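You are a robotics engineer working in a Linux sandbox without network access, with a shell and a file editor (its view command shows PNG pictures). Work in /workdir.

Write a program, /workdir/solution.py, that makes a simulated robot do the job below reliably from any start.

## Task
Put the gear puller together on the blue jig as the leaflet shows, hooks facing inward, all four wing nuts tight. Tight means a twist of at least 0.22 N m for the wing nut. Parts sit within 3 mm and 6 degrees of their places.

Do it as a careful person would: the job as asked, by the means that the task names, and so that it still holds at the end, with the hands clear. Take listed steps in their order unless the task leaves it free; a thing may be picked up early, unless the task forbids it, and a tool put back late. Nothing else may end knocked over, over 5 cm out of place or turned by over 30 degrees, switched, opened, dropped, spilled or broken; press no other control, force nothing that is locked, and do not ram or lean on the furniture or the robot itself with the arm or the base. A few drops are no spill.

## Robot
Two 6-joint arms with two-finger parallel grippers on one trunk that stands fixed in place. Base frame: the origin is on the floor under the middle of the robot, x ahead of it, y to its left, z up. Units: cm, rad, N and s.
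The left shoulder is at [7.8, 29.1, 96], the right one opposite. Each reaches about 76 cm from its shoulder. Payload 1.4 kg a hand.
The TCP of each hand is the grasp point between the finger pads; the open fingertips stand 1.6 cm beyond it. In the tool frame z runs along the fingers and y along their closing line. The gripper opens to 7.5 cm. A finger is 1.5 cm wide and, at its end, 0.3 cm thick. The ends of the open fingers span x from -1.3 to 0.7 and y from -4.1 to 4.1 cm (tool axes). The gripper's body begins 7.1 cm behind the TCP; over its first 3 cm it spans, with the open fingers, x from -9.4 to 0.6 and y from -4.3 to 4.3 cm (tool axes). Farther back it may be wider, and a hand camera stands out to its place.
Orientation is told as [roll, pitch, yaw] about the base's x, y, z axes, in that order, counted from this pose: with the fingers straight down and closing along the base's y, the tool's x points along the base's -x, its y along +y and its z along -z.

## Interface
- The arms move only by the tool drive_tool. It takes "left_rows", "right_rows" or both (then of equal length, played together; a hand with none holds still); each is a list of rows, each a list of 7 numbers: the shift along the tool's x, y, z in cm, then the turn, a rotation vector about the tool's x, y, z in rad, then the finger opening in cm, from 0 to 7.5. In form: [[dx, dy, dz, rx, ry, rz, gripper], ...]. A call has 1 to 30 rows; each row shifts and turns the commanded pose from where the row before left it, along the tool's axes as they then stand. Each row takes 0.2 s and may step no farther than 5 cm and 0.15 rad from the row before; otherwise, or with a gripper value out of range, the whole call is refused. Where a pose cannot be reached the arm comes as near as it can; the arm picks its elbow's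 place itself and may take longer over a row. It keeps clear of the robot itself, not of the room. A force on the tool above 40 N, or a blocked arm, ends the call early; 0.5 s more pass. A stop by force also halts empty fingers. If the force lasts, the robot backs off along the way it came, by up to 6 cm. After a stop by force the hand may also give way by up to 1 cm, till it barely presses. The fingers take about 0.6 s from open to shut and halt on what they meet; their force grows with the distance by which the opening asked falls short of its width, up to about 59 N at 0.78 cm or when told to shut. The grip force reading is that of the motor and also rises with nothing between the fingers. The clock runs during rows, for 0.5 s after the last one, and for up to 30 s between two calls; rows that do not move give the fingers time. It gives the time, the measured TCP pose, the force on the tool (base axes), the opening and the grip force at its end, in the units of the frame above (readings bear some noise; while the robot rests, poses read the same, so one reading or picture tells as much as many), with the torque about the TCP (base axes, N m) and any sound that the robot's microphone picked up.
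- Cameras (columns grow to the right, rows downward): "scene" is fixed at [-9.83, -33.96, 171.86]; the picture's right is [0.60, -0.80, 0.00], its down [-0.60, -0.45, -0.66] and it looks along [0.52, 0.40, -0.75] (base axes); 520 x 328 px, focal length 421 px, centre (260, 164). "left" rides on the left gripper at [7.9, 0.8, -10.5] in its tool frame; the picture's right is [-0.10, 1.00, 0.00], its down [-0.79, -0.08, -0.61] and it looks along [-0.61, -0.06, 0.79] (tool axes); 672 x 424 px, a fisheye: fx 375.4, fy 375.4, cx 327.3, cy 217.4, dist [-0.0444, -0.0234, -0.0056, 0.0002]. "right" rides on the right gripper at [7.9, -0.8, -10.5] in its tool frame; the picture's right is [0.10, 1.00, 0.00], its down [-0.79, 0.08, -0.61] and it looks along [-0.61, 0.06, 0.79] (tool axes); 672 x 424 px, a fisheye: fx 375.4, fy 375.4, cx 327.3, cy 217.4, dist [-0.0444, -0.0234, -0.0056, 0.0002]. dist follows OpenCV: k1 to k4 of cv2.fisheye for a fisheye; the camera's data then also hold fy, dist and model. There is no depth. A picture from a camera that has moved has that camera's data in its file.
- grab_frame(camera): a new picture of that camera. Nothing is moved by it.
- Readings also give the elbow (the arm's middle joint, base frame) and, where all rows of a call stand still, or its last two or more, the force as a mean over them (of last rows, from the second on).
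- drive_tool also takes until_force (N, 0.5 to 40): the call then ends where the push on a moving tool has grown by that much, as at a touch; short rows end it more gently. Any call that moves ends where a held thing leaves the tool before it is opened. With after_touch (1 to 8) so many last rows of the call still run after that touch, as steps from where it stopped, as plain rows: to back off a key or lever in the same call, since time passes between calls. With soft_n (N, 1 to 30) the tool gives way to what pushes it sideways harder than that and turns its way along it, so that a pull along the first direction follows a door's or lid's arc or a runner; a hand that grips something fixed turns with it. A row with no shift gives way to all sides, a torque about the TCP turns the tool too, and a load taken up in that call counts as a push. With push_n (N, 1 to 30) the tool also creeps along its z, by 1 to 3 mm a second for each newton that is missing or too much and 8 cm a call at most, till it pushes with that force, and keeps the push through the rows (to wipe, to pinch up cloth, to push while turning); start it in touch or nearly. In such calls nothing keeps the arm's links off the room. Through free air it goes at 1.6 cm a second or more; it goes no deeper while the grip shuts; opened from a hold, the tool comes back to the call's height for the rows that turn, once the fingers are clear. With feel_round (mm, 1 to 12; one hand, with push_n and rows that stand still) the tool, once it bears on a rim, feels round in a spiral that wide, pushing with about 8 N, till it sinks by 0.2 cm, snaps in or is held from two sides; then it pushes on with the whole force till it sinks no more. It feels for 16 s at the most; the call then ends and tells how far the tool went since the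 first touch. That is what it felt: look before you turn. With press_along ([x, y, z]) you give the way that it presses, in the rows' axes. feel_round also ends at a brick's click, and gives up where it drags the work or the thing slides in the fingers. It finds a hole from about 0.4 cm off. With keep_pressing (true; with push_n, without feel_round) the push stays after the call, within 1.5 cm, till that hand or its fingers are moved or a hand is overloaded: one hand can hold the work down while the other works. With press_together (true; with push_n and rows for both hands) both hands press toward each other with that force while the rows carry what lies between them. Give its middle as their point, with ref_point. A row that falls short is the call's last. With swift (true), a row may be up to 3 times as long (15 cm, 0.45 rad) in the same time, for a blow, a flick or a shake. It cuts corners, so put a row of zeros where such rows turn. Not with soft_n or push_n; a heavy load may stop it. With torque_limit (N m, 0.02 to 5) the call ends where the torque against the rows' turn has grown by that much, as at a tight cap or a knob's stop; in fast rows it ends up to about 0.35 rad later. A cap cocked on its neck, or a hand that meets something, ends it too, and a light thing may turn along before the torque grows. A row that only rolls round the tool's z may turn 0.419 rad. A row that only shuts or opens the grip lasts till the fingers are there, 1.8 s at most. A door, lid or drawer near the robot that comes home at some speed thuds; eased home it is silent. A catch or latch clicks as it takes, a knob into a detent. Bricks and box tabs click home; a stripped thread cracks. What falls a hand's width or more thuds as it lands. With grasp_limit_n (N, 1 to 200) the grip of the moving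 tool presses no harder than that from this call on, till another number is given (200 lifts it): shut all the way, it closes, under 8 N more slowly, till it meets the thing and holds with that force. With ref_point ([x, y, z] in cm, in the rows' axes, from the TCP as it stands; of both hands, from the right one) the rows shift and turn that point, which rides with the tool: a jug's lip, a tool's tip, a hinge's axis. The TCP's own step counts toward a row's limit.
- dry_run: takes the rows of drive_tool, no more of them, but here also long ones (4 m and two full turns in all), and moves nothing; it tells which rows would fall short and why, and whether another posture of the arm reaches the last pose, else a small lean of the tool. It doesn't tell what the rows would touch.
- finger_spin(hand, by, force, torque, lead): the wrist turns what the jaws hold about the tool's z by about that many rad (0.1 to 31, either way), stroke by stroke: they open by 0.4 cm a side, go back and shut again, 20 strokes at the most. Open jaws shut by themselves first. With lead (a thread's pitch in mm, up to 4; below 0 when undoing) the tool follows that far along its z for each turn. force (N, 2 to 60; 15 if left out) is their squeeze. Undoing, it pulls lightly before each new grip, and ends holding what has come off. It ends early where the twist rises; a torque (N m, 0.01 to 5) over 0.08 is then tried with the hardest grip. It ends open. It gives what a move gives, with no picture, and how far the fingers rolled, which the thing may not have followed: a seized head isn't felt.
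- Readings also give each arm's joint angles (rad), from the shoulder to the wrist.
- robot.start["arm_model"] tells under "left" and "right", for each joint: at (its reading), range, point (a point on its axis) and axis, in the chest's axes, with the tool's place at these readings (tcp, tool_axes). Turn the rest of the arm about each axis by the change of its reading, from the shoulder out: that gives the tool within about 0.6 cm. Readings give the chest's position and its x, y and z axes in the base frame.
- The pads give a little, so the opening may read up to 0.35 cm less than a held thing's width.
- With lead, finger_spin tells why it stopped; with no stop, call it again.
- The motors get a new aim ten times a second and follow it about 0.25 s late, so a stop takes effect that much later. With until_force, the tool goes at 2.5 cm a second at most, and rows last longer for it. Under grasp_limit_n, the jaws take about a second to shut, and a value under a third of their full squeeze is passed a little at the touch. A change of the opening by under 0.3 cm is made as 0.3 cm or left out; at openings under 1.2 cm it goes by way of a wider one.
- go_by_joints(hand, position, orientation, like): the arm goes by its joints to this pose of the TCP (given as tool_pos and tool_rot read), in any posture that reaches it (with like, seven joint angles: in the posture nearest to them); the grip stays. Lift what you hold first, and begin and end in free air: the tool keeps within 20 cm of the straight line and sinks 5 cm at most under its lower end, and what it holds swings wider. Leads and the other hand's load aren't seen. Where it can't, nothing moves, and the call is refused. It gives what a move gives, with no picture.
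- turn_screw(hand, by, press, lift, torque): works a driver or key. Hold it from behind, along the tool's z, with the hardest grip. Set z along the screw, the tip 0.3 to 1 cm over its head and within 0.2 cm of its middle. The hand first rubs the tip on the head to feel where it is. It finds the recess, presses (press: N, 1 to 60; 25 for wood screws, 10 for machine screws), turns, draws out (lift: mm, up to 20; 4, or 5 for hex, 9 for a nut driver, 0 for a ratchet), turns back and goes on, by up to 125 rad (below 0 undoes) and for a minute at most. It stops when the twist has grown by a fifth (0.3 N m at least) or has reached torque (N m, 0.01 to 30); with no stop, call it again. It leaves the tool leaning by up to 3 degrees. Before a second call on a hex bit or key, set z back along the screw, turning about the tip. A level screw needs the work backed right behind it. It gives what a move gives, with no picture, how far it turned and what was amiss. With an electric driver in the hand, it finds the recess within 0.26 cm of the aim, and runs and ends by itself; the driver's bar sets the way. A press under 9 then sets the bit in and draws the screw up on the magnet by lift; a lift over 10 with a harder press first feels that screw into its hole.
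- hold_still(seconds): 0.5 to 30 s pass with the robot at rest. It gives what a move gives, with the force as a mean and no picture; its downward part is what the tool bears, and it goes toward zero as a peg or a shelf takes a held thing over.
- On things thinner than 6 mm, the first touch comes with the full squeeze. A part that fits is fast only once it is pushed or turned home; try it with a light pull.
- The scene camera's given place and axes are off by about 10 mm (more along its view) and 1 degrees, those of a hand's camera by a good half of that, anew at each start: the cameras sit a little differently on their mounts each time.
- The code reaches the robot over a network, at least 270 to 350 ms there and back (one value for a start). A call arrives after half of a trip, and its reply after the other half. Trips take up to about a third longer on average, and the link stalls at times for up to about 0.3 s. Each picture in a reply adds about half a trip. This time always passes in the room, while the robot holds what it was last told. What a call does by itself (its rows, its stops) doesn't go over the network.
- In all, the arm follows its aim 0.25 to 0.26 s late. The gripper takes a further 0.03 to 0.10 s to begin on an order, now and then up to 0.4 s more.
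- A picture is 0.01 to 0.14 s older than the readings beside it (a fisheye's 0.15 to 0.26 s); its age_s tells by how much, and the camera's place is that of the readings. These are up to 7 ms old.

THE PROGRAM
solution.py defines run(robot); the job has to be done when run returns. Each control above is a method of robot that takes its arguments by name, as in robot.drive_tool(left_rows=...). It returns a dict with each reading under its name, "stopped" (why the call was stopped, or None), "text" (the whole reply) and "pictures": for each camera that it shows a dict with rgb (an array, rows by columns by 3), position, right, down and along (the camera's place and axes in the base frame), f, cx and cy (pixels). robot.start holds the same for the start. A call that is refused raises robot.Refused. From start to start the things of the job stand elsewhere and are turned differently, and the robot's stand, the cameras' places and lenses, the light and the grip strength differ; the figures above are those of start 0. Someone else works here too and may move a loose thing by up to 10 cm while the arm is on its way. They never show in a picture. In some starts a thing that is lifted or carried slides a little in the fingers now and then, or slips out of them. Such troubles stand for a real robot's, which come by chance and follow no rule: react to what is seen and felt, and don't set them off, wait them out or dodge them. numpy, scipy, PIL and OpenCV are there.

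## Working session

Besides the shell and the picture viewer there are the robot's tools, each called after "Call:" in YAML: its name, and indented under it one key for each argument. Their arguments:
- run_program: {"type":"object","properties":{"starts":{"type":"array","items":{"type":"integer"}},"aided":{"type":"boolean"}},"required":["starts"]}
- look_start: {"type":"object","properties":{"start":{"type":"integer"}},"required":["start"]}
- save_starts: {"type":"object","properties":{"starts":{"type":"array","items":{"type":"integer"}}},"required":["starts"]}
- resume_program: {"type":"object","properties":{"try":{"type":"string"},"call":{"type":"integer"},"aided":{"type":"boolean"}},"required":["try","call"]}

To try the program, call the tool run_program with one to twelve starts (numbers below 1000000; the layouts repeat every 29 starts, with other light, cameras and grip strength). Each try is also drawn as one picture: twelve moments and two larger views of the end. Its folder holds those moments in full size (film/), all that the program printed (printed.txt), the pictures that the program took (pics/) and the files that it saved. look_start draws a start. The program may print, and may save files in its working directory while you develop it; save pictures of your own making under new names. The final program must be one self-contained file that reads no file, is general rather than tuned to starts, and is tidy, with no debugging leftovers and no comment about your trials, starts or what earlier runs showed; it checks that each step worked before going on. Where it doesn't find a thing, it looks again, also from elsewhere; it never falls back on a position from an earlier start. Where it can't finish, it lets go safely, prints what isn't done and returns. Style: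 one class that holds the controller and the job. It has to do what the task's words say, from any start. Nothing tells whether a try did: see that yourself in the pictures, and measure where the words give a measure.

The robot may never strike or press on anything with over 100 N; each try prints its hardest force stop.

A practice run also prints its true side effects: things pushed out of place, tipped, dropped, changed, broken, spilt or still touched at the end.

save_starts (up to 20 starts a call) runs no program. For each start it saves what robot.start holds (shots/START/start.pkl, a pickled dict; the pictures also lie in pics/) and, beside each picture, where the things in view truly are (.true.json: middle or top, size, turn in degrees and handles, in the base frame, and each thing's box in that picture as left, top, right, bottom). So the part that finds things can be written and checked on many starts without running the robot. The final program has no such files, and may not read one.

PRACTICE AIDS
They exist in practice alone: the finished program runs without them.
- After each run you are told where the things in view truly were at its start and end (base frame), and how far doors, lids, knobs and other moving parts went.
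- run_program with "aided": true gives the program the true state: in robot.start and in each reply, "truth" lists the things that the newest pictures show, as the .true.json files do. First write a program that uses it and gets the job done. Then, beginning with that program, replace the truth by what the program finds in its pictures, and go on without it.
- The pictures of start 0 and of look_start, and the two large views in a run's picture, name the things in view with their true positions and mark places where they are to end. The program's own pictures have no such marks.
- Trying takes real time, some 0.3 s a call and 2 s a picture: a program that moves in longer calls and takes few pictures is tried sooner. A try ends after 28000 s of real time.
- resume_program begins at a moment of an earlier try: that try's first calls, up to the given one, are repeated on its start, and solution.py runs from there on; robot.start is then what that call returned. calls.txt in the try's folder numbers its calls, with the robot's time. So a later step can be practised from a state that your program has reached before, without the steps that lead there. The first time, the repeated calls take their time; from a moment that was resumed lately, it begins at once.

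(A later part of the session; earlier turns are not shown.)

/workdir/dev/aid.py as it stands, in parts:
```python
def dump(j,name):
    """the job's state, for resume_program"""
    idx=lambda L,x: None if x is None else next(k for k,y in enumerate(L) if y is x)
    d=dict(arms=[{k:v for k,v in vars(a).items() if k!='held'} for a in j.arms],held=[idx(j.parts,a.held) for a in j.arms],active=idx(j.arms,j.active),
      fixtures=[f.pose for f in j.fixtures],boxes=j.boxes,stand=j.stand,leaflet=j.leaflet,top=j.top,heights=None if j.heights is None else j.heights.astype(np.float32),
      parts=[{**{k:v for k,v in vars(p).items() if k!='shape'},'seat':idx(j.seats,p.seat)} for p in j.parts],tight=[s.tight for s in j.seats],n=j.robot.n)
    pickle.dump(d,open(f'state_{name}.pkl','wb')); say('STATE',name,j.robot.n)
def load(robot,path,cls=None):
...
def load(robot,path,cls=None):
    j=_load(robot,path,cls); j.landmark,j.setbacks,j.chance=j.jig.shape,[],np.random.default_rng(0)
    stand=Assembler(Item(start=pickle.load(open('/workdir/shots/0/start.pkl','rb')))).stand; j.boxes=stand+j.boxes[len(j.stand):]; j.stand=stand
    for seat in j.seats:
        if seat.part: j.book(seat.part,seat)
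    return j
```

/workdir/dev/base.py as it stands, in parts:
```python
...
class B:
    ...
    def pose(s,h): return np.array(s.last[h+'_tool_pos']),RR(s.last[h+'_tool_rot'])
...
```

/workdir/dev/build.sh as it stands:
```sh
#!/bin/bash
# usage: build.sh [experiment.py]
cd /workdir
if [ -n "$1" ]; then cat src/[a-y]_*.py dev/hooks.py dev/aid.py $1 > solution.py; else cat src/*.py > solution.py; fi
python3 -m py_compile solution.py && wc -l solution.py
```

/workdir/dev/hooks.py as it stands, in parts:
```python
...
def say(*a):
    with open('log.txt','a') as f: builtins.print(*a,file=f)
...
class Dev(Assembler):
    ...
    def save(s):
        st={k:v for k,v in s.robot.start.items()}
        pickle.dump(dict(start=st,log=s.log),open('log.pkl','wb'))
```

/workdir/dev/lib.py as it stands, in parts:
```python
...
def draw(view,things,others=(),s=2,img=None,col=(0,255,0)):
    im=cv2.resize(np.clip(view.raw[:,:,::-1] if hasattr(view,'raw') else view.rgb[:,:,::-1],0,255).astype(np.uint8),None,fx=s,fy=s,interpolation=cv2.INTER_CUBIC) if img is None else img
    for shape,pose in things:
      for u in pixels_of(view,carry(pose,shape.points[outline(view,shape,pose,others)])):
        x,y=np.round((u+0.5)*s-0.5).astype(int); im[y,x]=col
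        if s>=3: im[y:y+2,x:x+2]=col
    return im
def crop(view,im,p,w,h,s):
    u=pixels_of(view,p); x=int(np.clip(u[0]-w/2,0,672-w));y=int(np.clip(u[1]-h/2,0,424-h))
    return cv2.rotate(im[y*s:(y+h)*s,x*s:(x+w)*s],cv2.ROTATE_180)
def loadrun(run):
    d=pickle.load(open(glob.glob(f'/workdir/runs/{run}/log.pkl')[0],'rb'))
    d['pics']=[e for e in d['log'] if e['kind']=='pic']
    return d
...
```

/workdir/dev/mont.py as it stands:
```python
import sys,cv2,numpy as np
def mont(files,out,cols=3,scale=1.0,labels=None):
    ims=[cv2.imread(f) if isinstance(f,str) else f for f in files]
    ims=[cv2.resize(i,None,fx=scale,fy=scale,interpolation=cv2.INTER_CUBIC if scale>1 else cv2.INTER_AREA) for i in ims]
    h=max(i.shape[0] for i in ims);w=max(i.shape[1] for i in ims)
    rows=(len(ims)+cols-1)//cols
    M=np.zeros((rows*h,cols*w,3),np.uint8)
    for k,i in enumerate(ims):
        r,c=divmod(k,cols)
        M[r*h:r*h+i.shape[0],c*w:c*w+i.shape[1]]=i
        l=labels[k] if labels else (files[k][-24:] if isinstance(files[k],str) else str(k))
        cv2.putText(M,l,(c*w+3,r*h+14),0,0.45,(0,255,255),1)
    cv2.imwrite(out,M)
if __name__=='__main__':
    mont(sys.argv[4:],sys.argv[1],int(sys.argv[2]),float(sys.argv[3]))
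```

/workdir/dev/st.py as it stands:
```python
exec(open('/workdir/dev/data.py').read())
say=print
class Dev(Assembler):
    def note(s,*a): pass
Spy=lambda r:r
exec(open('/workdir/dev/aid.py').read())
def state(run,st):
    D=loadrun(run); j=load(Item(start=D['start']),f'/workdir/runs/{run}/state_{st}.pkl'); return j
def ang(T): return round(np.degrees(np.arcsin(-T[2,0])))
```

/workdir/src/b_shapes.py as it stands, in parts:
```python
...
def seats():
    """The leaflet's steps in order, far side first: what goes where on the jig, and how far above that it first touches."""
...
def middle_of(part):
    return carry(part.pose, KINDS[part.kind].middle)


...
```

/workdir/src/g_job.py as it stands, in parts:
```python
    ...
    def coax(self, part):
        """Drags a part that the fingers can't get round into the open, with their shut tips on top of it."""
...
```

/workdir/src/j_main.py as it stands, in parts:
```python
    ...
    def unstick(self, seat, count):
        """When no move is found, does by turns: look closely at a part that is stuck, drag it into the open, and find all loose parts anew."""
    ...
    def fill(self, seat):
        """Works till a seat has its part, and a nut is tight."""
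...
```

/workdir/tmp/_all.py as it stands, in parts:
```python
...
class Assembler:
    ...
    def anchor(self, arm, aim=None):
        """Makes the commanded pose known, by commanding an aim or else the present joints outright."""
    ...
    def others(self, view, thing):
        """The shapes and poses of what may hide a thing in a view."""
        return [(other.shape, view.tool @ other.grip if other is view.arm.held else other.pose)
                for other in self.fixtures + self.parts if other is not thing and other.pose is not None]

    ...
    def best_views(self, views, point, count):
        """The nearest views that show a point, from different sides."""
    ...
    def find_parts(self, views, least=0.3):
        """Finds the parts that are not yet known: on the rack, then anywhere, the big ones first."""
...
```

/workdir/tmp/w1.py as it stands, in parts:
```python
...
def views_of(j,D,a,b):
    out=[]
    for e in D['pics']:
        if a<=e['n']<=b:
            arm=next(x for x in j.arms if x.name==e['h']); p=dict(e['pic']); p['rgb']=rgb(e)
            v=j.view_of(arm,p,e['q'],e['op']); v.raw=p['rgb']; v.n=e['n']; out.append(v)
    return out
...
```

```bash
cd /workdir; cat dev/fake.py | head -120; grep -n -E '!!|===|####' runs/036_start138/log.txt | tail -30
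```

```text
"""ideal-kinematics stand-in robot; vision is stubbed: catches python errors in the motion code"""
exec(open('/workdir/dev/data.py').read())
import traceback
class Refused(Exception): pass
class Fake:
    Refused=Refused
    def __init__(s,j):
        s.j=j; s.start=j.now; s.state={k:v for k,v in j.now.items() if k not in('pictures','arm_model')}; s.n=0; s.cmd={}; s.rng=np.random.default_rng(1); s.q={}; s.rows=0; s.turned=0
        for a in j.arms: s.q[a.name]=j.joints(a); s.cmd[a.name]=forward(a,s.q[a.name],False)[0]
    def arm(s,n): return s.j.arms[n=='right']
    def follow(s,a):
        e=a.error; a.error=np.zeros(18); aim=postures(a,s.cmd[a.name],-0.1); a.error=e
        if np.isnan(aim[0]): print('   fake: out of reach',s.n); return
        aim=aim-a.sag; q=s.q[a.name]; s.q[a.name]=np.clip(q,aim-FRICTION,aim+FRICTION)
    def reply(s,a):
        q=s.q[a.name]; T=forward(a,q,False)[0]; s.n+=1
        s.state=dict(s.state); s.state.update({a.name+'_joint angles':np.insert(q,2,0).round(3),a.name+'_tool_pos':T[:3,3].round(2),'stopped':None,'text':''})
        s.state['time_s']+=1; return s.state
    def go_by_joints(s,hand,position,orientation,like):
        a=s.arm(hand); s.cmd[hand]=tool_frame(position,orientation); s.follow(a); return s.reply(a)
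    def drive_tool(s,left_rows=None,right_rows=None,**k):
        h='left' if left_rows else 'right'; a=s.arm(h); rows=left_rows or right_rows; assert 1<=len(rows)<=30
        for r in rows:
            assert np.linalg.norm(r[:3])<=5 and np.linalg.norm(r[3:6])<=0.15 and 0<=r[6]<=7.5,r
            s.cmd[h]=s.cmd[h]@nudge(np.array(r[:6])); s.follow(a); s.state['time_s']+=0.2; s.rows+=1
        s.state[h+'_opening']=r[6] if r[6]>0 else s.width
        if 'torque_limit' in k: s.turned+=1
        s.state[h+'_moment']=[0,0,0.08 if s.turned<3 else 0.6]
        return s.reply(a)
def sim(n):
    j=job(n); r=j.robot=Fake(j); log=[]; j.note=lambda *a:(log.append(a), print('  ',r.n,*a) if str(a[0]).startswith('!!') else 0)
    j.look=lambda arm:None; j.relocate=lambda *a:None; j.held_fit=lambda *a:None; j.register=lambda v:np.eye(4); j.seated=lambda *a:True
    j.inspect=lambda *a:[None]; j.wobble=lambda arm:0.1
    def seek(part,places):
        if KINDS[part.kind].topple and part.pose[2,2]>.5: part.pose=level(*part.pose[:2,3],j.heights[cell_of(part.pose[:3,3])],heading(part.pose))
    j.seek=seek
    def find_nut(nut):
        H=j.jig.pose@nut.seat.pose; nut.pose=level(*H[:3,3]+Z*0.3*max(3-r.turned,0),heading(nut.pose)); return 0.3*max(3-r.turned,0)
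    j.find_nut=find_nut
    shut=j.shut
    def shut2(arm,part,width,force): r.width=width; return shut(arm,part,width,force)
    j.shut=shut2
    ent=j.entered; j.entered=lambda *a: r.rng.random()<0.3
    t=time.time()
    for seat in j.seats:
        r.turned=0; n0=r.n
        try: j.fill(seat)
        except Exception: traceback.print_exc(); return
    print(n,'ok calls',r.n,'rows',r.rows,'cpu',round(time.time()-t))
for n in sys.argv[1:]: sim(int(n))
196:276 === move link link right True 0.85 [47.9, -29.8, 75.6] 5.34 2.40 521.70
210:######## seat 5 link t 558.7 cpu 101 real 13.2
211:299 === move link link right True 0.01 [47.8, -35.6, 75.6] 5.29 2.40 558.70
225:######## seat 6 yoke t 592.5 cpu 102 real 13.6
226:319 === move yoke yoke left True 0.24 [53.1, 39.0, 76.6] 15.77 1.31 592.50
240:######## seat 7 jaw t 636.4 cpu 105 real 14.2
241:342 === move jaw jaw right True 0.21 [26.7, 3.5, 74.6] 10.00 1.75 636.40
255:######## seat 8 jaw t 677.5 cpu 107 real 14.8
256:363 === move jaw jaw left True 2.02 [29.9, 35.2, 75.5] 15.00 1.75 677.50
271:######## seat 9 link t 724.6 cpu 109 real 15.3
272:388 === move link link right True 2.04 [47.6, -41.4, 75.6] 5.37 2.40 724.60
286:######## seat 10 link t 770.5 cpu 110 real 16.0
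287:415 === move link link right True 1.36 [47.4, -47.3, 75.6] 15.26 2.40 770.50
302:######## seat 11 washer t 809.9 cpu 111 real 16.5
303:439 === move washer washer right True 2.85 [32.3, -29.2, 75.6] -5.11 2.20 809.90
319:######## seat 12 washer t 843.7 cpu 113 real 17.2
320:459 === move washer washer right True 2.81 [32.1, -35.0, 75.6] -4.80 2.20 843.70
337:######## seat 13 washer t 877.5 cpu 116 real 17.9
338:478 === move washer washer right True 1.99 [31.9, -40.8, 75.6] 0.20 2.20 877.50
358:######## seat 14 washer t 925.3 cpu 120 real 19.0
359:501 === move washer washer right True 1.64 [31.7, -46.7, 75.6] 5.16 2.20 925.30
377:######## seat 15 nut t 969.9 cpu 128 real 20.1
378:522 === move nut nut right True 0.62 [37.5, -40.9, 74.9] 15.00 1.88 969.90
464:######## seat 16 nut t 1292.3 cpu 133 real 28.1
465:658 === move nut nut right True 5.83 [69.2, -44.1, 74.0] 45.00 4.28 1292.30
480:688 !! trouble a nut is not on its bolt
770:776 !! trouble no way was found to bring a nut to its place
1062:948 === move nut nut right False 8.42 [19.9, -39.6, 74.0] -25.00 4.28 1955.70
1205:1091 !! trouble no way was found to bring a nut to its place
1301:1157 !! trouble no way was found to bring a nut to its place
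```

```bash
cd /workdir; cat dev/data.py; (time python3 dev/fake.py 0) 2>&1 | tail -15; sed -n 464,490p runs/036_start138/log.txt | cut -c1-220; sed -n 760,775p runs/036_start138/log.txt | cut -c1-220
```

```text
exec(open('/workdir/dev/lib.py').read())
RUNS={int(r.split('start')[1]):r.split('/')[-1] for r in sorted(glob.glob('/workdir/runs/02[345]_*'))}
def survey(s):
    run=RUNS[s]; d=loadrun(run); j=Assembler(Item(start=d['start'])); A={a.name:a for a in j.arms}
    (j.arms[0].error,j.arms[1].error),j.jig.pose=pickle.load(open(f'/workdir/runs/{run}/cal.pkl','rb'))
    j.note=lambda *a:None
    views=[];T={}
    for e in d['pics']:
        p=dict(e['pic']);p['rgb']=rgb(e); v=j.view_of(A[e['h']],p,e['q'],e['op']); v.raw=p['rgb']; v.tag=e.get('tag'); views.append(v)
        for t in e['truth'] or (): T[(t['name'],tuple(np.round(np.array(t['centre'])/1.0)))]=t
    return j,views,list(T.values())
def job(s,views=False):
    """a job with the detector's saved findings"""
    if views: j,V,T=survey(s)
    else: j=Assembler(Item(start=pickle.load(open(f'/workdir/shots/{s}/start.pkl','rb')))) if 0 else Assembler(Item(start=loadrun(RUNS[s])['start'])); V=None
    d=pickle.load(open(f'/workdir/tmp/det{s}.pkl','rb')); j.note=lambda *a:None
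    for a,e in zip(j.arms,d['errors']): a.error=e
    j.jig.pose=d['fixtures'][0]; j.fixtures[1:]=[Item(kind=k,shape=sh,pose=p) for (k,sh),p in zip(BOARDS.items(),d['fixtures'][1:])]
    j.parts=[Item(kind=k,shape=KINDS[k].shape,pose=p,sway=w,grip=None,seat=None,merit=0.6) for k,p,w in d['parts']]
    j.boxes,j.top,j.heights=j.stand+d['boxes'][-4:],d['top'],d['heights']; j.leaflet=d['boxes'][-4][0]
    for v in V or (): v.pose,v.tool=j.camera(v.arm,v.joints),tool_at(v.arm,v.joints)
    return (j,V) if views else j
   933 !! trouble a nut would not take to its thread
   1040 !! trouble a nut would not take to its thread
   1060 !! trouble the fingers did not get round a nut
   1067 !! trouble the fingers did not get round a nut
   1074 !! trouble the fingers did not get round a nut
   1081 !! trouble the fingers did not get round a nut
   1189 !! trouble a nut would not take to its thread
   1294 !! trouble a nut would not take to its thread
   1402 !! trouble a nut would not take to its thread
   1421 !! trouble the fingers did not get round a nut
   1512 !! trouble a nut would not take to its thread

real	0m49.519s
user	0m49.837s
sys	0m0.844s
######## seat 16 nut t 1292.3 cpu 133 real 28.1
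658 === move nut nut right True 5.83 [69.2, -44.1, 74.0] 45.00 4.28 1292.30
661 refit nut 0.59 [  0.3   3.4   0.4 |  0.0  -0.1   2.0]
669 reach [ -0.6  -0.4   2.3 | -1.2  -1.2   0.5]
670 shut 4.28 4.25 52.40
672 held nut 0.64 [ -0.2  -2.6   2.1 | -8.3  -1.1   0.6] 4.25
677 held nut 0.71 [ -0.0  -0.2  -0.2 | -2.0   0.3   0.1] 4.25
677 jig 0.63 [ -0.1  -0.7   0.8]
678 aimed [ -0.3   1.0  13.3 | -0.4   0.0   0.4]
679 tap [  1.7   1.3  10.6 | -0.9  -0.2   0.0]
680 tap [  1.6   0.2  10.3 | -1.0  -0.1  -0.0]
681 tap [ -0.6  -0.7  10.6 | -1.1   0.6  -0.0]
682 twisted [  4.9  12.0   0.1 |  3.0   6.4 -148.9]
684 wobble 0.43
688 jig 0.67 [ -0.1   0.1   1.8]
688 nut 0.34 [ -0.4  -0.4   1.8 | -0.0  -0.4 120.7] off [ 14.0   6.3   2.0 |  6.4  -0.2 -105.0]
688 !! trouble a nut is not on its bolt
696 jig 0.70 [  0.0   0.0   1.8]
696 jig 0.71 [ -0.1   1.6   0.8]
696 jig 0.75 [  0.6   1.5   0.4]
696 nut 0.23 [ -0.1  -0.2  -1.2 | -0.0  -0.1 138.3] off [ -0.0  -0.4  -3.1 |  0.2   0.1  17.7]
702 identify [46.   2.2] ['nut* t108 m0.31 r0.21', 'nut* t104 m0.38 r0.33']
702 identify [30.  -7.8] []
702 identify [48.4 21.4] []
702 identify [ 43.6 -26.6] []
702 identify [33.6 -9.4] []
702 identify [ 47.2 -26.6] []
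776 identify [ 31.6 -19.4] []
776 identify [ 21.2 -41.4] []
776 identify [ 17.2 -51. ] []
776 identify [ 27.6 -55.8] []
776 identify [ 39.6 -20.6] []
776 identify [39.2 40.6] []
776 identify [ 29.2 -25. ] []
776 identify [44.8 31.8] []
776 identify [ 39.2 -34.6] []
776 identify [25.2 31.4] []
776 !! trouble no way was found to bring a nut to its place
828 identify [46.   2.2] ['nut t0 m0.39 r0.44', 'nut t0 m0.43 r0.56']
828 identify [ 20.8 -45.8] ['nut* t111 m0.45 r0.36', 'nut* t111 m0.52 r0.44']
828 identify [ 20.4 -40.2] ['nut t0 m0.76 r0.91', 'nut t0 m0.76 r0.90']
828 identify [ 17.6 -63.4] ['nut t0 m0.19 r0.13', 'nut t0 m0.23 r0.17']
828 identify [ 28.8 -63.8] []
```

```bash
cd /workdir; grep -h -A1 -E '^[0-9]+ twisted \[' runs/03[3-6]_*/log.txt | grep -v '^--' | paste - - | python3 -c "
import sys,re,numpy as np
R=[]
for l in sys.stdin:
    m=re.findall(r'-?\d+\.\d+',l); v=list(map(float,m)); R.append((np.hypot(v[0],v[1]),v[2],v[6] if len(v)>6 else -1))
R=np.array(R); print(len(R)); ok=R[(R[:,2]<0.5)&(R[:,2]>=0)]
print('lat',np.sort(ok[:,0])[-10:]); print('rise',np.sort(ok[:,1])[:10], np.sort(ok[:,1])[-5:]); print('bad',R[R[:,2]>=0.5])
"; sed -n 1,30p dev/lib.py; cat tmp/w1.py | head -60
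```

```text
128
lat [ 2.82311884  3.0016662   3.00832179  3.06757233  3.23882695  3.43656806
  3.60555128  4.30116263  8.05046583 12.96186715]
rise [-4.2  0.1  3.7  3.8  5.2  5.3  5.6  5.7  5.7  5.9] [ 9.   9.2  9.2  9.8 11. ]
bad [[4.90917508 7.8        0.58      ]
 [5.28015151 7.8        0.63      ]
 [4.40454311 8.2        0.53      ]]
import sys,glob,pickle,time
for f in sorted(glob.glob('/workdir/src/[a-y]_*.py')): _src=globals().get('_src','')+open(f).read()
open('/workdir/tmp/_all.py','w').write(_src); exec(compile(_src,'/workdir/tmp/_all.py','exec')); del _src
sys.path.insert(0,'/workdir/dev')
from mont import mont
np.set_printoptions(precision=3,suppress=True,linewidth=200)
def draw(view,things,others=(),s=2,img=None,col=(0,255,0)):
    im=cv2.resize(np.clip(view.raw[:,:,::-1] if hasattr(view,'raw') else view.rgb[:,:,::-1],0,255).astype(np.uint8),None,fx=s,fy=s,interpolation=cv2.INTER_CUBIC) if img is None else img
    for shape,pose in things:
      for u in pixels_of(view,carry(pose,shape.points[outline(view,shape,pose,others)])):
        x,y=np.round((u+0.5)*s-0.5).astype(int); im[y,x]=col
        if s>=3: im[y:y+2,x:x+2]=col
    return im
def crop(view,im,p,w,h,s):
    u=pixels_of(view,p); x=int(np.clip(u[0]-w/2,0,672-w));y=int(np.clip(u[1]-h/2,0,424-h))
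    return cv2.rotate(im[y*s:(y+h)*s,x*s:(x+w)*s],cv2.ROTATE_180)
def loadrun(run):
    d=pickle.load(open(glob.glob(f'/workdir/runs/{run}/log.pkl')[0],'rb'))
    d['pics']=[e for e in d['log'] if e['kind']=='pic']
    return d
def rgb(e): return cv2.imdecode(e['pic']['rgb'],1)
def viewof(e,pose=None):
    p=dict(e['pic']);p['rgb']=rgb(e); v=make_view(p,e['pose'] if pose is None else pose); v.raw=p['rgb']; v.opening=e['op']; v.joints=e['q']; return v
exec(open('/workdir/dev/st.py').read())
def views_of(j,D,a,b):
    out=[]
    for e in D['pics']:
        if a<=e['n']<=b:
            arm=next(x for x in j.arms if x.name==e['h']); p=dict(e['pic']); p['rgb']=rgb(e)
            v=j.view_of(arm,p,e['q'],e['op']); v.raw=p['rgb']; v.n=e['n']; out.append(v)
    return out
if __name__=='__main__':
    run,st,a,b=sys.argv[1],sys.argv[2],int(sys.argv[3]),int(sys.argv[4])
    j=state(run,st); D=loadrun(run); V=views_of(j,D,a,b); print([v.n for v in V])
    ims=[]
    for v in V[:3]:
        ver=j.strangeness(v,yellowness); y=cv2.GaussianBlur(yellowness(colours(v)),(0,0),0.6)
        ims+=[cv2.rotate((255*(v.raw[:,:,::-1]/255)**0.7).astype(np.uint8),cv2.ROTATE_180),cv2.rotate(np.dstack([np.uint8(np.clip(y*350,0,255))]*2+[np.uint8(np.maximum(np.clip(y*350,0,255),255*ver[...,0]*ver[...,1]))]),cv2.ROTATE_180)]
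    mont(ims,'/workdir/tmp/a.png',2,1,['']*len(ims))
```

```bash
cd /workdir; grep -A3 -E '^[0-9]+ twisted \[' runs/03[3-6]_*/log.txt | grep -E 'twisted \[' | python3 -c "
import sys,re,numpy as np
for l in sys.stdin:
    v=list(map(float,re.findall(r'-?\d+\.\d+',l.split('twisted')[1])))
    if np.hypot(v[0],v[1])>3.5 or v[2]<5: print(l.strip())
"
```

```text
runs/034_start68/log.txt:573 twisted [  0.2   3.6   6.5 |  2.4   0.0 -109.0]
runs/034_start68/log.txt:1173 twisted [  4.9   0.3   7.8 |  1.7   0.5 -148.9]
runs/034_start77/log.txt:845 twisted [  0.1  -4.3   7.7 | -1.0   1.8 179.6]
runs/034_start82/log.txt:667 twisted [ -8.0   0.9  -4.2 | -1.5   2.8 -93.4]
runs/035_start92/log.txt:730 twisted [  3.2   4.2   7.8 |  1.0   1.2 -116.8]
runs/035_start94/log.txt:858 twisted [  3.4  -2.8   8.2 |  1.6  -2.7 -156.5]
runs/036_start138/log.txt:682 twisted [  4.9  12.0   0.1 |  3.0   6.4 -148.9]
runs/036_start140/log.txt:620 twisted [ -2.1   0.6   3.7 |  0.4   2.6 -93.3]
runs/036_start140/log.txt:894 twisted [ -3.2   0.5   3.8 | -1.0   3.3 -163.6]
```

```bash
cd /workdir; cat > tmp/c1.py <<'E'
exec(open('/workdir/tmp/w1.py').read().split("if __name__")[0])
run='036_start138'
j=state(run,'s16'); D=loadrun(run); j.note=lambda *a: print(*a)
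for p in j.parts:
    if p.seat is None: print(p.kind,p.pose[:3,3].round(1))
gone=[p for p in j.parts if p.seat is None and p.pose[0,3]>65][0]; j.parts.remove(gone)
V=views_of(j,D,689,776); print([v.n for v in V])
j.find_parts(V)
for p in j.parts:
    if p.seat is None: print(p.kind,p.pose[:3,3].round(1),p.pose[2,:3].round(2),p.merit)
nut=j.parts[-1]
pickle.dump(nut.pose,open('/workdir/tmp/nut138.pkl','wb'))
ims=[]
for v in j.best_views(V,middle_of(nut),6):
    im=draw(v,[(nut.shape,nut.pose)],j.others(v,nut),s=3); ims.append(crop(v,im,middle_of(nut),180,140,3))
mont(ims,'/workdir/tmp/a.png',3,1,['']*len(ims))
calls=[]
j.hover=lambda *a,**k: calls.append(('hover',a)); j.touch_down=lambda *a,**k: calls.append(('td',a)); j.line=lambda *a,**k: calls.append(('line',a)); j.lift=lambda *a,**k:None
t=time.time(); j.coax(nut); print(time.time()-t)
for c in calls: print(c[0],[x[:3,3] for x in c[1][1:] if isinstance(x,np.ndarray)])
E
python3 tmp/c1.py 2>&1 | grep -v '^identify' | tail -20
```

```text
nut [ 69.2 -44.1  74. ]
nut [ 19.9 -39.6  74. ]
nut [ 21.1 -45.5  74. ]
[692, 694, 696, 698, 700, 702, 704, 706, 708, 710, 712, 714, 716, 718, 720, 722, 724, 726, 728, 730, 732, 734, 736, 738, 740, 742, 744, 748, 750, 752, 754, 756, 758, 760, 762, 764, 766, 768, 770, 772, 774, 776]
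nut [ 19.9 -39.6  74. ] [ 0. -0.  1.] 0.7434121689892202
nut [ 21.1 -45.5  74. ] [0. 0. 1.] 0.6380275624385393
nut [45.2  2.  75.3] [ 0. -0.  1.] 0.3515276142719835
coax [45.2, 2.0, 76.6] 0 [0.71, 0.71, 0.0] -7.212275676319637 [-0.07, -0.25, -0.97]
0.10911154747009277
hover []
td [array([45.353,  2.381, 78.114])]
line [array([46.06 ,  3.089, 77.324]), array([48.181,  5.21 , 76.797])]
```

View /workdir/tmp/a.png

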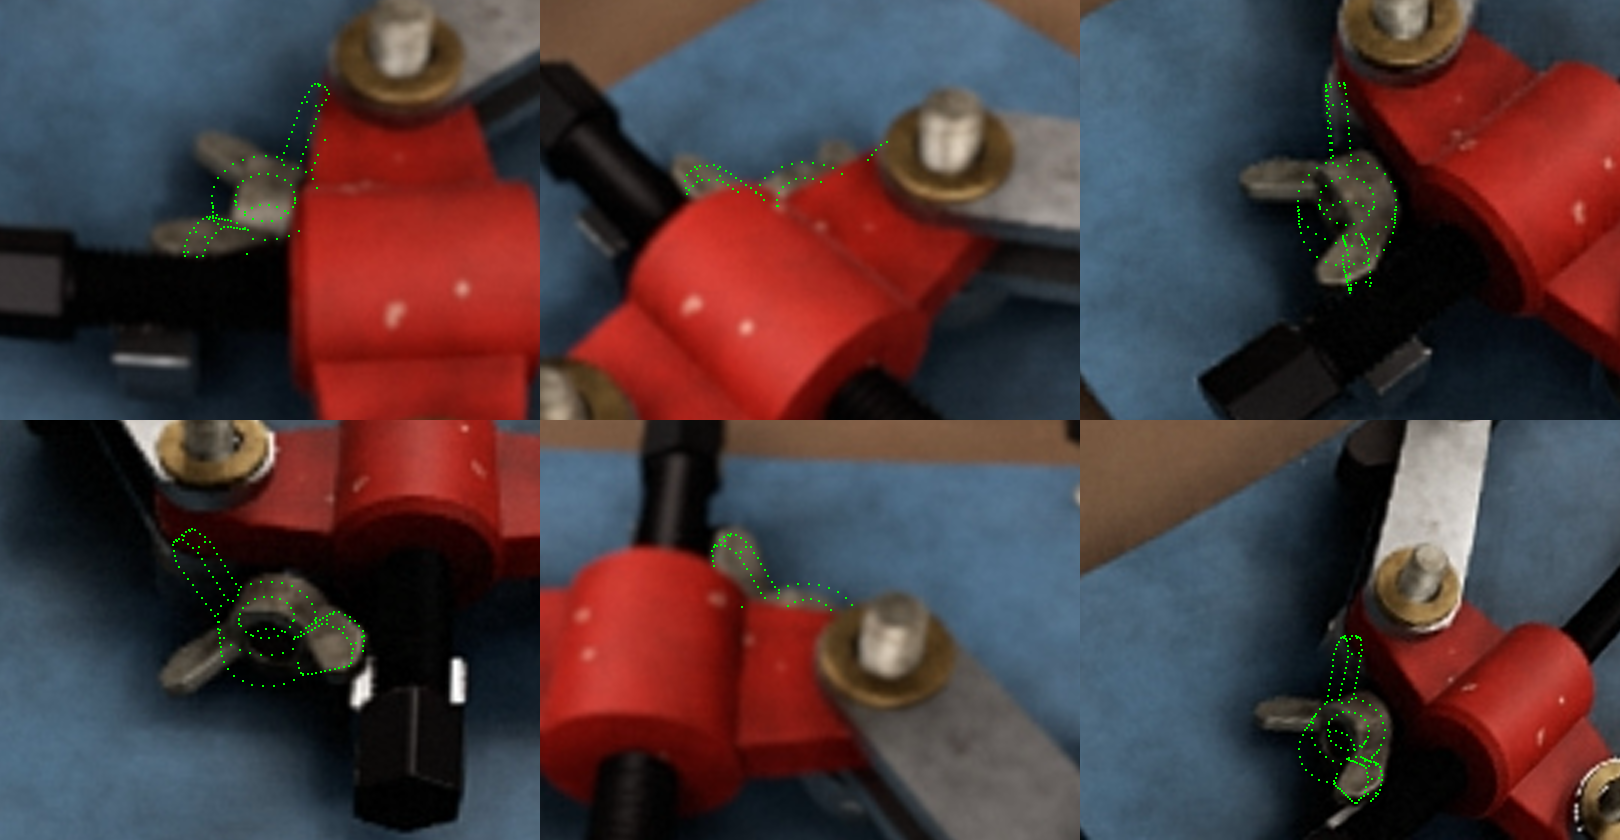

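```bash
cd /workdir; sed -n 770,780p runs/036_start138/calls.txt | cut -c1-200; sed -n 686,704p runs/036_start138/calls.txt | cut -c1-200; ls dev; grep -l "load(robot" dev/*.py
```

```text
770 1534.8 s grab_frame
771 1554.6 s drive_tool
772 1555.0 s grab_frame
773 1557.7 s drive_tool
774 1558.1 s grab_frame
775 1561.0 s drive_tool
776 1561.3 s grab_frame
777 1584.4 s drive_tool
778 1585.5 s go_by_joints
779 1588.2 s drive_tool
780 1588.6 s grab_frame
686 1351.5 s drive_tool
687 1353.5 s go_by_joints
688 1353.9 s grab_frame
689 1356.1 s drive_tool
690 1357.4 s drive_tool
691 1363.1 s drive_tool
692 1363.6 s grab_frame
693 1366.4 s drive_tool
694 1366.7 s grab_frame
695 1369.4 s drive_tool
696 1369.8 s grab_frame
697 1375.8 s drive_tool
698 1376.2 s grab_frame
699 1379.7 s drive_tool
700 1380.1 s grab_frame
701 1382.8 s drive_tool
702 1383.2 s grab_frame
703 1394.4 s drive_tool
704 1394.8 s grab_frame
aid.py
ba.py
ba2.py
base.py
body.py
body2.py
body3.py
body4.py
body5.py
brass.py
build.sh
cal.py
chk1.py
chk2.py
data.py
det.py
e1.py
e10.py
e11.py
e12.py
e2.py
e3.py
e4.py
e5.py
e6.py
e7.py
e8.py
e9.py
fake.py
far.py
farjaw.py
fitshape.py
fric.py
fric2.py
full.py
geo.py
hooks.py
jigfit.py
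kin.py
lib.py
mont.py
moves.py
offcal.py
pic.py
plansim.py
seat_t.py
show.py
st.py
steps.py
sub.py
taps.py
truths.py
wash.py
x1.py
x2.py
zoom.py
dev/aid.py
dev/e4.py
dev/e5.py
dev/e6.py
dev/e7.py
dev/e8.py
dev/e9.py
```

```bash
cd /workdir; cat dev/e9.py | head -30; cat > dev/e13.py <<'E'
LIMIT=45
def run(robot):
    j=load(robot,'/workdir/runs/036_start138/state_s16.pkl'); j.robot.n=702
    try:
        nut=[p for p in j.parts if p.seat is None and p.pose[0,3]>65][0]
        nut.pose=pickle.load(open('/workdir/tmp/nut138.pkl','rb')); nut.merit=0.35
        for a in j.arms: a.grip=7.5
        j.active=j.arms[1]; j.anchor(j.active)
        seat=j.seats[16]
        others=[p for p in j.parts if p.seat is None and p is not nut]
        suits=j.suits; j.suits=lambda part,seat: suits(part,seat) and part not in others
        j.unstick(seat,2)
        for p in j.parts:
            if p.seat is None: say('part',p.kind,p.pose[:3,3].round(1),p.pose[2,:3],p.merit)
        j.tighten=lambda nut: setattr(nut.seat,'tight',True)
        j.fill(seat)
        say('END',j.now['time_s'])
    except Exception: say(traceback.format_exc()); print('crashed')
    finally: j.save()
E
dev/build.sh dev/e13.py
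```

```text
def step(j,k,last):
    seat=j.seats[k]; S=j.jig.pose@seat.pose
    cands=[p for p in j.parts if p.kind==seat.kind and not p.placed]
    if seat.kind=='jaw': cands=[p for p in cands if p.pose[2,2]*S[2,2]>0]
    if seat.kind=='washer': cands=cands[-1:] if k==11 else cands[:1]
    plans=[(j.plan(p,[S@m for m in KINDS[seat.kind].alike[::3 if seat.kind=='washer' else 1]],seat.drop),p) for p in cands]
    plans=[x for x in plans if x[0]]
    if not plans: say('no plan',k); return None
    plan,part=min(plans,key=lambda x:x[0].cost); arm=plan.arm
    if last is not None and last is not arm: j.park(last)
    say('===',k,seat.kind,arm.name,fmt(plan.cost),'tilt',fmt(np.degrees(np.arcsin(-(plan.goal@plan.grip.tool)[2,0]))),'release',plan.release,'t',j.now['time_s'])
    j.take(part,plan); dump(j,f'h{k}')
    ok=j.insert(arm,plan.goal,seat.drop,0.45*(seat.kind=='washer'))
    if not ok: say('FAILED'); return None
    j.release(arm,plan.grip.width+0.9); part.placed=True; part.pose=plan.goal
    j.look(arm); j.note('after'); add_truth(j,j.robot.last.get('truth')); dump(j,f'p{k}')
    return arm
def run(robot):
    j=load(robot,'/workdir/runs/021_start22/state_n3.pkl'); arm=j.arms[1]; part=[p for p in j.parts if p.kind=='nut'][1]
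    try:
        seat=j.seats[18]; S=j.jig.pose@seat.pose
        radial=np.arctan2(*(S[:3,3]-arm.foot)[1::-1]); pad=frame((0.12,0,-1.1))
        def tell(tag): 
            j.note(tag,j.miss(arm,S),j.opening(arm),j.now['right_ft_force'],j.now['right_moment'],'lag',np.round((arm.aim-j.joints(arm))*1e3),j.now['time_s'])
        tight=False
        for k in range(22):
            if k%3==0 or part.pose[2,3]-S[2,3]<0.2:
                f=j.find_nut(j.look(arm),part,S); part.pose=f.pose; j.note('nut',f.match,gap(f.seat,f.pose),[(t['centre'],t['yaw']) for t in j.robot.last['truth'] if t['name']=='wing nut' and t['centre'][2]>78])
                rise=gap(f.seat,f.pose)[2]
            else: rise-=PITCH/2
2278 solution.py
```

Call:
resume_program:
  try: "036_start138"
  call: 702
  aided: false

```text
start 138: the program ran to its end; ended at 1766 s after 169 calls; force stops 0; side effects: none; picture: runs/037_start138/film.png
truly, at the start (base frame, cm): puller yoke middle [54.0, 40.2, 76.6], turned 84.0 degrees; puller jaw middle [28.5, 31.0, 75.5], turned 177.0 degrees; puller jaw middle [51.4, 6.0, 75.6], turned 75.0 degrees; link bolt middle [54.3, -2.1, 76.0], turned 137.0 degrees; puller link middle [48.4, -28.3, 75.9], turned 0.0 degrees; brass washer middle [32.8, -28.3, 75.8], turned -90.0 degrees; link bolt middle [45.3, -22.7, 76.0], turned -176.0 degrees; puller link middle [48.4, -34.1, 75.9], turned 0.0 degrees; brass washer middle [32.8, -34.1, 75.8], turned -90.0 degrees; link bolt middle [25.3, -21.8, 76.0], turned 66.0 degrees; puller link middle [48.4, -39.9, 75.9], turned 0.0 degrees; brass washer middle [32.8, -39.9, 75.8], turned -90.0 degrees; link bolt middle [29.2, -51.9, 76.0], turned 13.0 degrees; puller link middle [48.4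, -45.7, 75.9], turned 0.0 degrees; brass washer middle [32.8, -45.7, 75.8], turned -90.0 degrees; wing nut middle [22.2, -44.9, 75.1], turned 51.0 degrees
truly, at the end (base frame, cm): puller yoke middle [42.0, -2.0, 77.4], turned 0.0 degrees; puller jaw middle [34.8, -9.8, 77.4], turned -179.0 degrees; puller jaw middle [49.1, -9.8, 77.4], turned -1.0 degrees; puller link middle [47.9, -1.9, 76.5], turned -58.0 degrees; brass washer middle [49.8, -4.9, 78.6], turned 120.0 degrees; link bolt middle [46.0, 1.0, 77.6], turned 176.0 degrees; puller link middle [36.0, -2.0, 76.5], turned 57.0 degrees; brass washer middle [46.0, 1.0, 78.6], turned -81.0 degrees; link bolt middle [38.0, 1.0, 77.6], turned 0.0 degrees; puller link middle [47.9, -2.0, 78.2], turned -56.0 degrees; brass washer middle [38.0, 1.1, 78.6], turned 29.0 degrees; link bolt middle [34.2, -4.9, 77.6], turned 120.0 degrees; puller link middle [36.0, -1.9, 78.2], turned 57.0 degrees; brass washer middle [34.1, -4.9, 78.6], turned 45.0 degrees; wing nut middle [46.0, 1.0, 80.6], turned -66.0 degrees; wing nut middle [49.8, -4.9, 79.8], turned 129.0 degrees
```

```bash
cd /workdir; grep -v -E 'identify.*\[\]| jig ' runs/037_start138/log.txt | cut -c1-200 | head -120
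```

```text
703 coax [45.2, 2.0, 76.6] 0 [0.71, 0.71, 0.0] -7.05 [-0.07, -0.25, -0.97]
720 identify [44.8  2.2] ['nut* t97 m0.45 r0.49', 'nut* t95 m0.51 r0.65']
720 identify [ 41.2 -20.6] ['nut t122 m0.18 r0.09', 'nut t122 m-0.03 r0.06']
720 identify [ 39.2 -21.8] ['nut t122 m0.19 r0.10', 'nut t122 m0.17 r0.08']
720 identify [ 44.4 -20.6] ['nut* t35 m0.19 r0.10', 'nut* t38 m0.09 r0.06']
720 identify [ 39.2 -24.2] ['nut t0 m0.18 r0.09', 'nut t0 m-0.06 r0.05']
726 identify [44.8  2.2] ['nut* t94 m0.49 r0.56', 'nut* t93 m0.49 r0.56']
726 identify [ 41.2 -20.6] ['nut t122 m0.18 r0.09', 'nut t122 m-0.03 r0.06']
726 identify [ 39.2 -21.8] ['nut t122 m0.19 r0.10', 'nut t122 m0.17 r0.08']
726 identify [ 44.4 -20.6] ['nut* t35 m0.19 r0.10', 'nut* t38 m0.09 r0.06']
726 identify [ 41.6 -22.2] ['nut t122 m0.19 r0.10', 'nut t122 m-0.03 r0.05']
726 identify [ 39.6 -24.2] ['nut* t117 m0.19 r0.09', 'nut* t116 m-0.03 r0.05']
part nut [ 19.9 -39.6  74. ] [ 0. -0.  1.] 0.7434121689892202
part nut [ 21.1 -45.5  74. ] [0. 0. 1.] 0.6380275624385393
part nut [45.3  1.7 76.3] [ 0.38  0.92 -0.07] 0.49229469842890383
726 !! trouble no way was found to bring a nut to its place
732 identify [44.8  2.2] ['nut* t95 m0.46 r0.51', 'nut* t93 m0.48 r0.59']
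732 identify [ 38.4 -21.8] ['nut* t99 m0.18 r0.07', 'nut* t98 m0.11 r0.06']
732 identify [ 41.6 -20.6] ['nut t122 m0.16 r0.08', 'nut t122 m0.04 r0.05']
732 identify [ 42.4 -22.2] ['nut t0 m0.18 r0.08', 'nut t0 m0.19 r0.09']
732 identify [ 44.4 -20.6] ['nut* t31 m0.19 r0.08', 'nut* t34 m0.21 r0.10']
732 identify [ 40.  -24.2] ['nut t0 m0.17 r0.09', 'nut t0 m0.19 r0.10']
738 identify [44.8  2.2] ['nut* t94 m0.47 r0.52', 'nut* t93 m0.48 r0.54']
738 identify [ 38.4 -21.8] ['nut t122 m0.16 r0.08', 'nut t122 m0.19 r0.14']
738 identify [ 41.6 -20.6] ['nut t0 m0.19 r0.09', 'nut t0 m0.19 r0.10']
738 identify [ 42.4 -22.2] ['nut t122 m0.20 r0.11', 'nut t122 m0.21 r0.11']
738 identify [ 38.8 -20.2] ['nut* t26 m0.16 r0.11', 'nut* t28 m0.14 r0.10']
738 identify [ 44.4 -20.6] ['nut t0 m0.19 r0.11', 'nut t0 m0.20 r0.12']
738 identify [ 32. -13.] ['nut* t53 m0.16 r0.07', 'nut* t52 m-0.07 r0.05']
738 identify [ 40.  -24.2] ['nut* t35 m0.24 r0.11', 'nut* t33 m0.22 r0.10']
738 !! trouble no way was found to bring a nut to its place
738 coax [45.4, 2.4, 77.3] 0 [0.38, 0.92, 0.0] -8.67 [0.22, -0.13, -0.97]
751 identify [46.   2.2] ['nut t122 m0.57 r0.94', 'nut t122 m0.58 r0.94']
751 identify [43.2  1.8] ['nut t122 m0.37 r0.45', 'nut t122 m0.56 r0.92']
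751 identify [ 42.  -20.6] ['nut t122 m0.20 r0.11', 'nut t122 m-0.05 r0.06']
751 identify [ 42.4 -22.2] ['nut t122 m0.19 r0.10', 'nut t122 m-0.06 r0.05']
751 identify [ 39.6 -21.8] ['nut t122 m0.20 r0.11', 'nut t122 m-0.06 r0.06']
751 identify [ 44.4 -20.6] ['nut t0 m0.18 r0.10', 'nut t0 m0.17 r0.09']
751 identify [ 42.4 -24.6] ['nut t122 m0.20 r0.11', 'nut t122 m-0.07 r0.05']
751 identify [ 39.2 -24.2] ['nut t0 m0.18 r0.09', 'nut t0 m-0.12 r0.05']
751 identify [ 32.  -12.6] ['nut* t136 m0.15 r0.06', 'nut* t133 m0.21 r0.13']
757 identify [45.6  2.2] ['nut t122 m0.59 r1.01', 'nut t122 m0.60 r1.03']
757 identify [43.2  1.8] ['nut t122 m0.40 r0.53', 'nut t122 m0.59 r1.01']
757 identify [ 42.  -20.6] ['nut* t34 m0.25 r0.12', 'nut* t34 m0.16 r0.07']
757 identify [ 42.4 -22.2] ['nut t122 m0.19 r0.11', 'nut t122 m-0.15 r0.06']
757 identify [ 38.4 -21.8] ['nut t122 m0.16 r0.07', 'nut t122 m-0.25 r0.06']
757 identify [ 40.  -21.8] ['nut* t28 m0.25 r0.12', 'nut* t30 m-0.14 r0.04']
757 identify [ 44.4 -20.6] ['nut* t34 m0.25 r0.12', 'nut* t31 m0.21 r0.09']
757 identify [ 42.4 -24.6] ['nut t122 m0.19 r0.11', 'nut t122 m-0.15 r0.06']
757 identify [ 32.  -12.6] ['nut* t50 m0.15 r0.08', 'nut* t49 m0.21 r0.12']
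757 identify [ 40.  -24.2] ['nut t0 m0.19 r0.10', 'nut t0 m-0.33 r0.05']
757 !! trouble no way was found to bring a nut to its place
809 identify [45.2  2.6] ['nut t121 m0.64 r1.08', 'nut t121 m0.65 r1.08']
809 identify [ 20.8 -45.8] ['nut t0 m0.40 r0.33', 'nut t0 m0.49 r0.45']
809 identify [ 20.4 -40.2] ['nut t0 m0.75 r0.92', 'nut t0 m0.75 r0.92']
809 identify [ 18.  -63.8] ['nut t0 m0.17 r0.11', 'nut t0 m0.25 r0.19']
809 identify [ 20.  -64.2] ['nut t0 m0.17 r0.11', 'nut t0 m0.25 r0.19']
809 identify [ 24.  -48.6] ['nut* t98 m0.22 r0.10', 'nut* t99 m0.29 r0.16']
809 identify [ 17.6 -47. ] ['nut t0 m0.41 r0.35', 'nut t0 m0.68 r0.84']
809 !! trouble no way was found to bring a nut to its place
815 identify [46.4  2.2] ['nut t122 m0.58 r0.95', 'nut t122 m0.58 r0.96']
815 identify [43.2  1.8] ['nut t122 m0.38 r0.47', 'nut t122 m0.56 r0.92']
815 identify [ 43.2 -20.6] ['nut t122 m0.16 r0.08', 'nut t122 m-0.13 r0.06']
815 identify [ 40.4 -20.6] ['nut t0 m0.17 r0.08', 'nut t0 m0.14 r0.08']
815 identify [ 39.2 -24.2] ['nut* t88 m0.41 r0.27', 'nut* t90 m0.49 r0.37']
821 identify [46.   2.2] ['nut t122 m0.60 r1.01', 'nut t122 m0.60 r1.01']
821 identify [43.2  1.8] ['nut t122 m0.38 r0.48', 'nut t122 m0.59 r1.00']
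821 identify [ 38.8 -21.8] ['nut* t80 m0.18 r0.08', 'nut* t79 m0.38 r0.25']
821 identify [ 42.  -22.2] ['nut* t100 m0.16 r0.07', 'nut* t100 m-0.02 r0.04']
821 identify [ 41.6 -20.6] ['nut t0 m0.19 r0.10', 'nut t0 m0.19 r0.10']
821 identify [ 43.2 -20.6] ['nut t0 m0.18 r0.09', 'nut t0 m0.16 r0.08']
821 identify [ 46.  -20.6] ['nut* t100 m0.16 r0.06', 'nut* t101 m-0.09 r0.10']
821 identify [ 39.2 -24.2] ['nut t0 m0.18 r0.09', 'nut t0 m-0.08 r0.05']
821 === move nut nut right False 6.99 [21.1, -45.5, 74.0] -15.00 4.28 1657.90
826 refit nut 0.76 [ -0.3   2.6   0.0 |  0.1  -0.0  -0.7]
828 reach [  1.0   0.3  -0.3 |  0.1   0.2  -0.1]
829 shut 4.28 4.25 52.00
831 held nut 0.68 [  1.1   0.1  -0.2 | -0.3  -1.5   1.4] 4.25
844 identify [ 38.8 -56.6] ['nut t0 m0.62 r0.76', 'nut t0 m0.62 r0.77']
844 === move nut nut right True 0.63 [39.1, -56.7, 74.0] 20.00 1.88 1710.80
847 refit nut 0.69 [  0.3   0.8  -0.1 | -0.0   0.0  -0.1]
852 reach [  1.5  -0.9   0.3 |  0.3   0.1   0.2]
853 shut 1.88 1.76 51.40
855 held nut 0.75 [ -0.5  -0.4   0.2 |  0.9  -0.2   0.6] 1.76
859 held nut 0.66 [ -0.4  -0.3  -0.4 | -1.2   0.0  -1.2] 1.76
862 aimed [  1.6   0.4  12.6 | -0.3   0.9   0.2]
863 tap [  1.0   1.1   7.2 | -0.1   1.4   0.2]
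864 tap [  0.7   1.3   7.2 | -0.1   1.4   0.2]
865 tap [ -1.1   2.2   7.5 | -0.3   1.5   0.4]
866 tap [  0.3   0.1   7.6 | -0.3   1.5  -0.2]
867 twisted [  1.1  -2.0   6.4 |  1.9   1.1 -172.1]
869 wobble 0.15
END 1765.6
```

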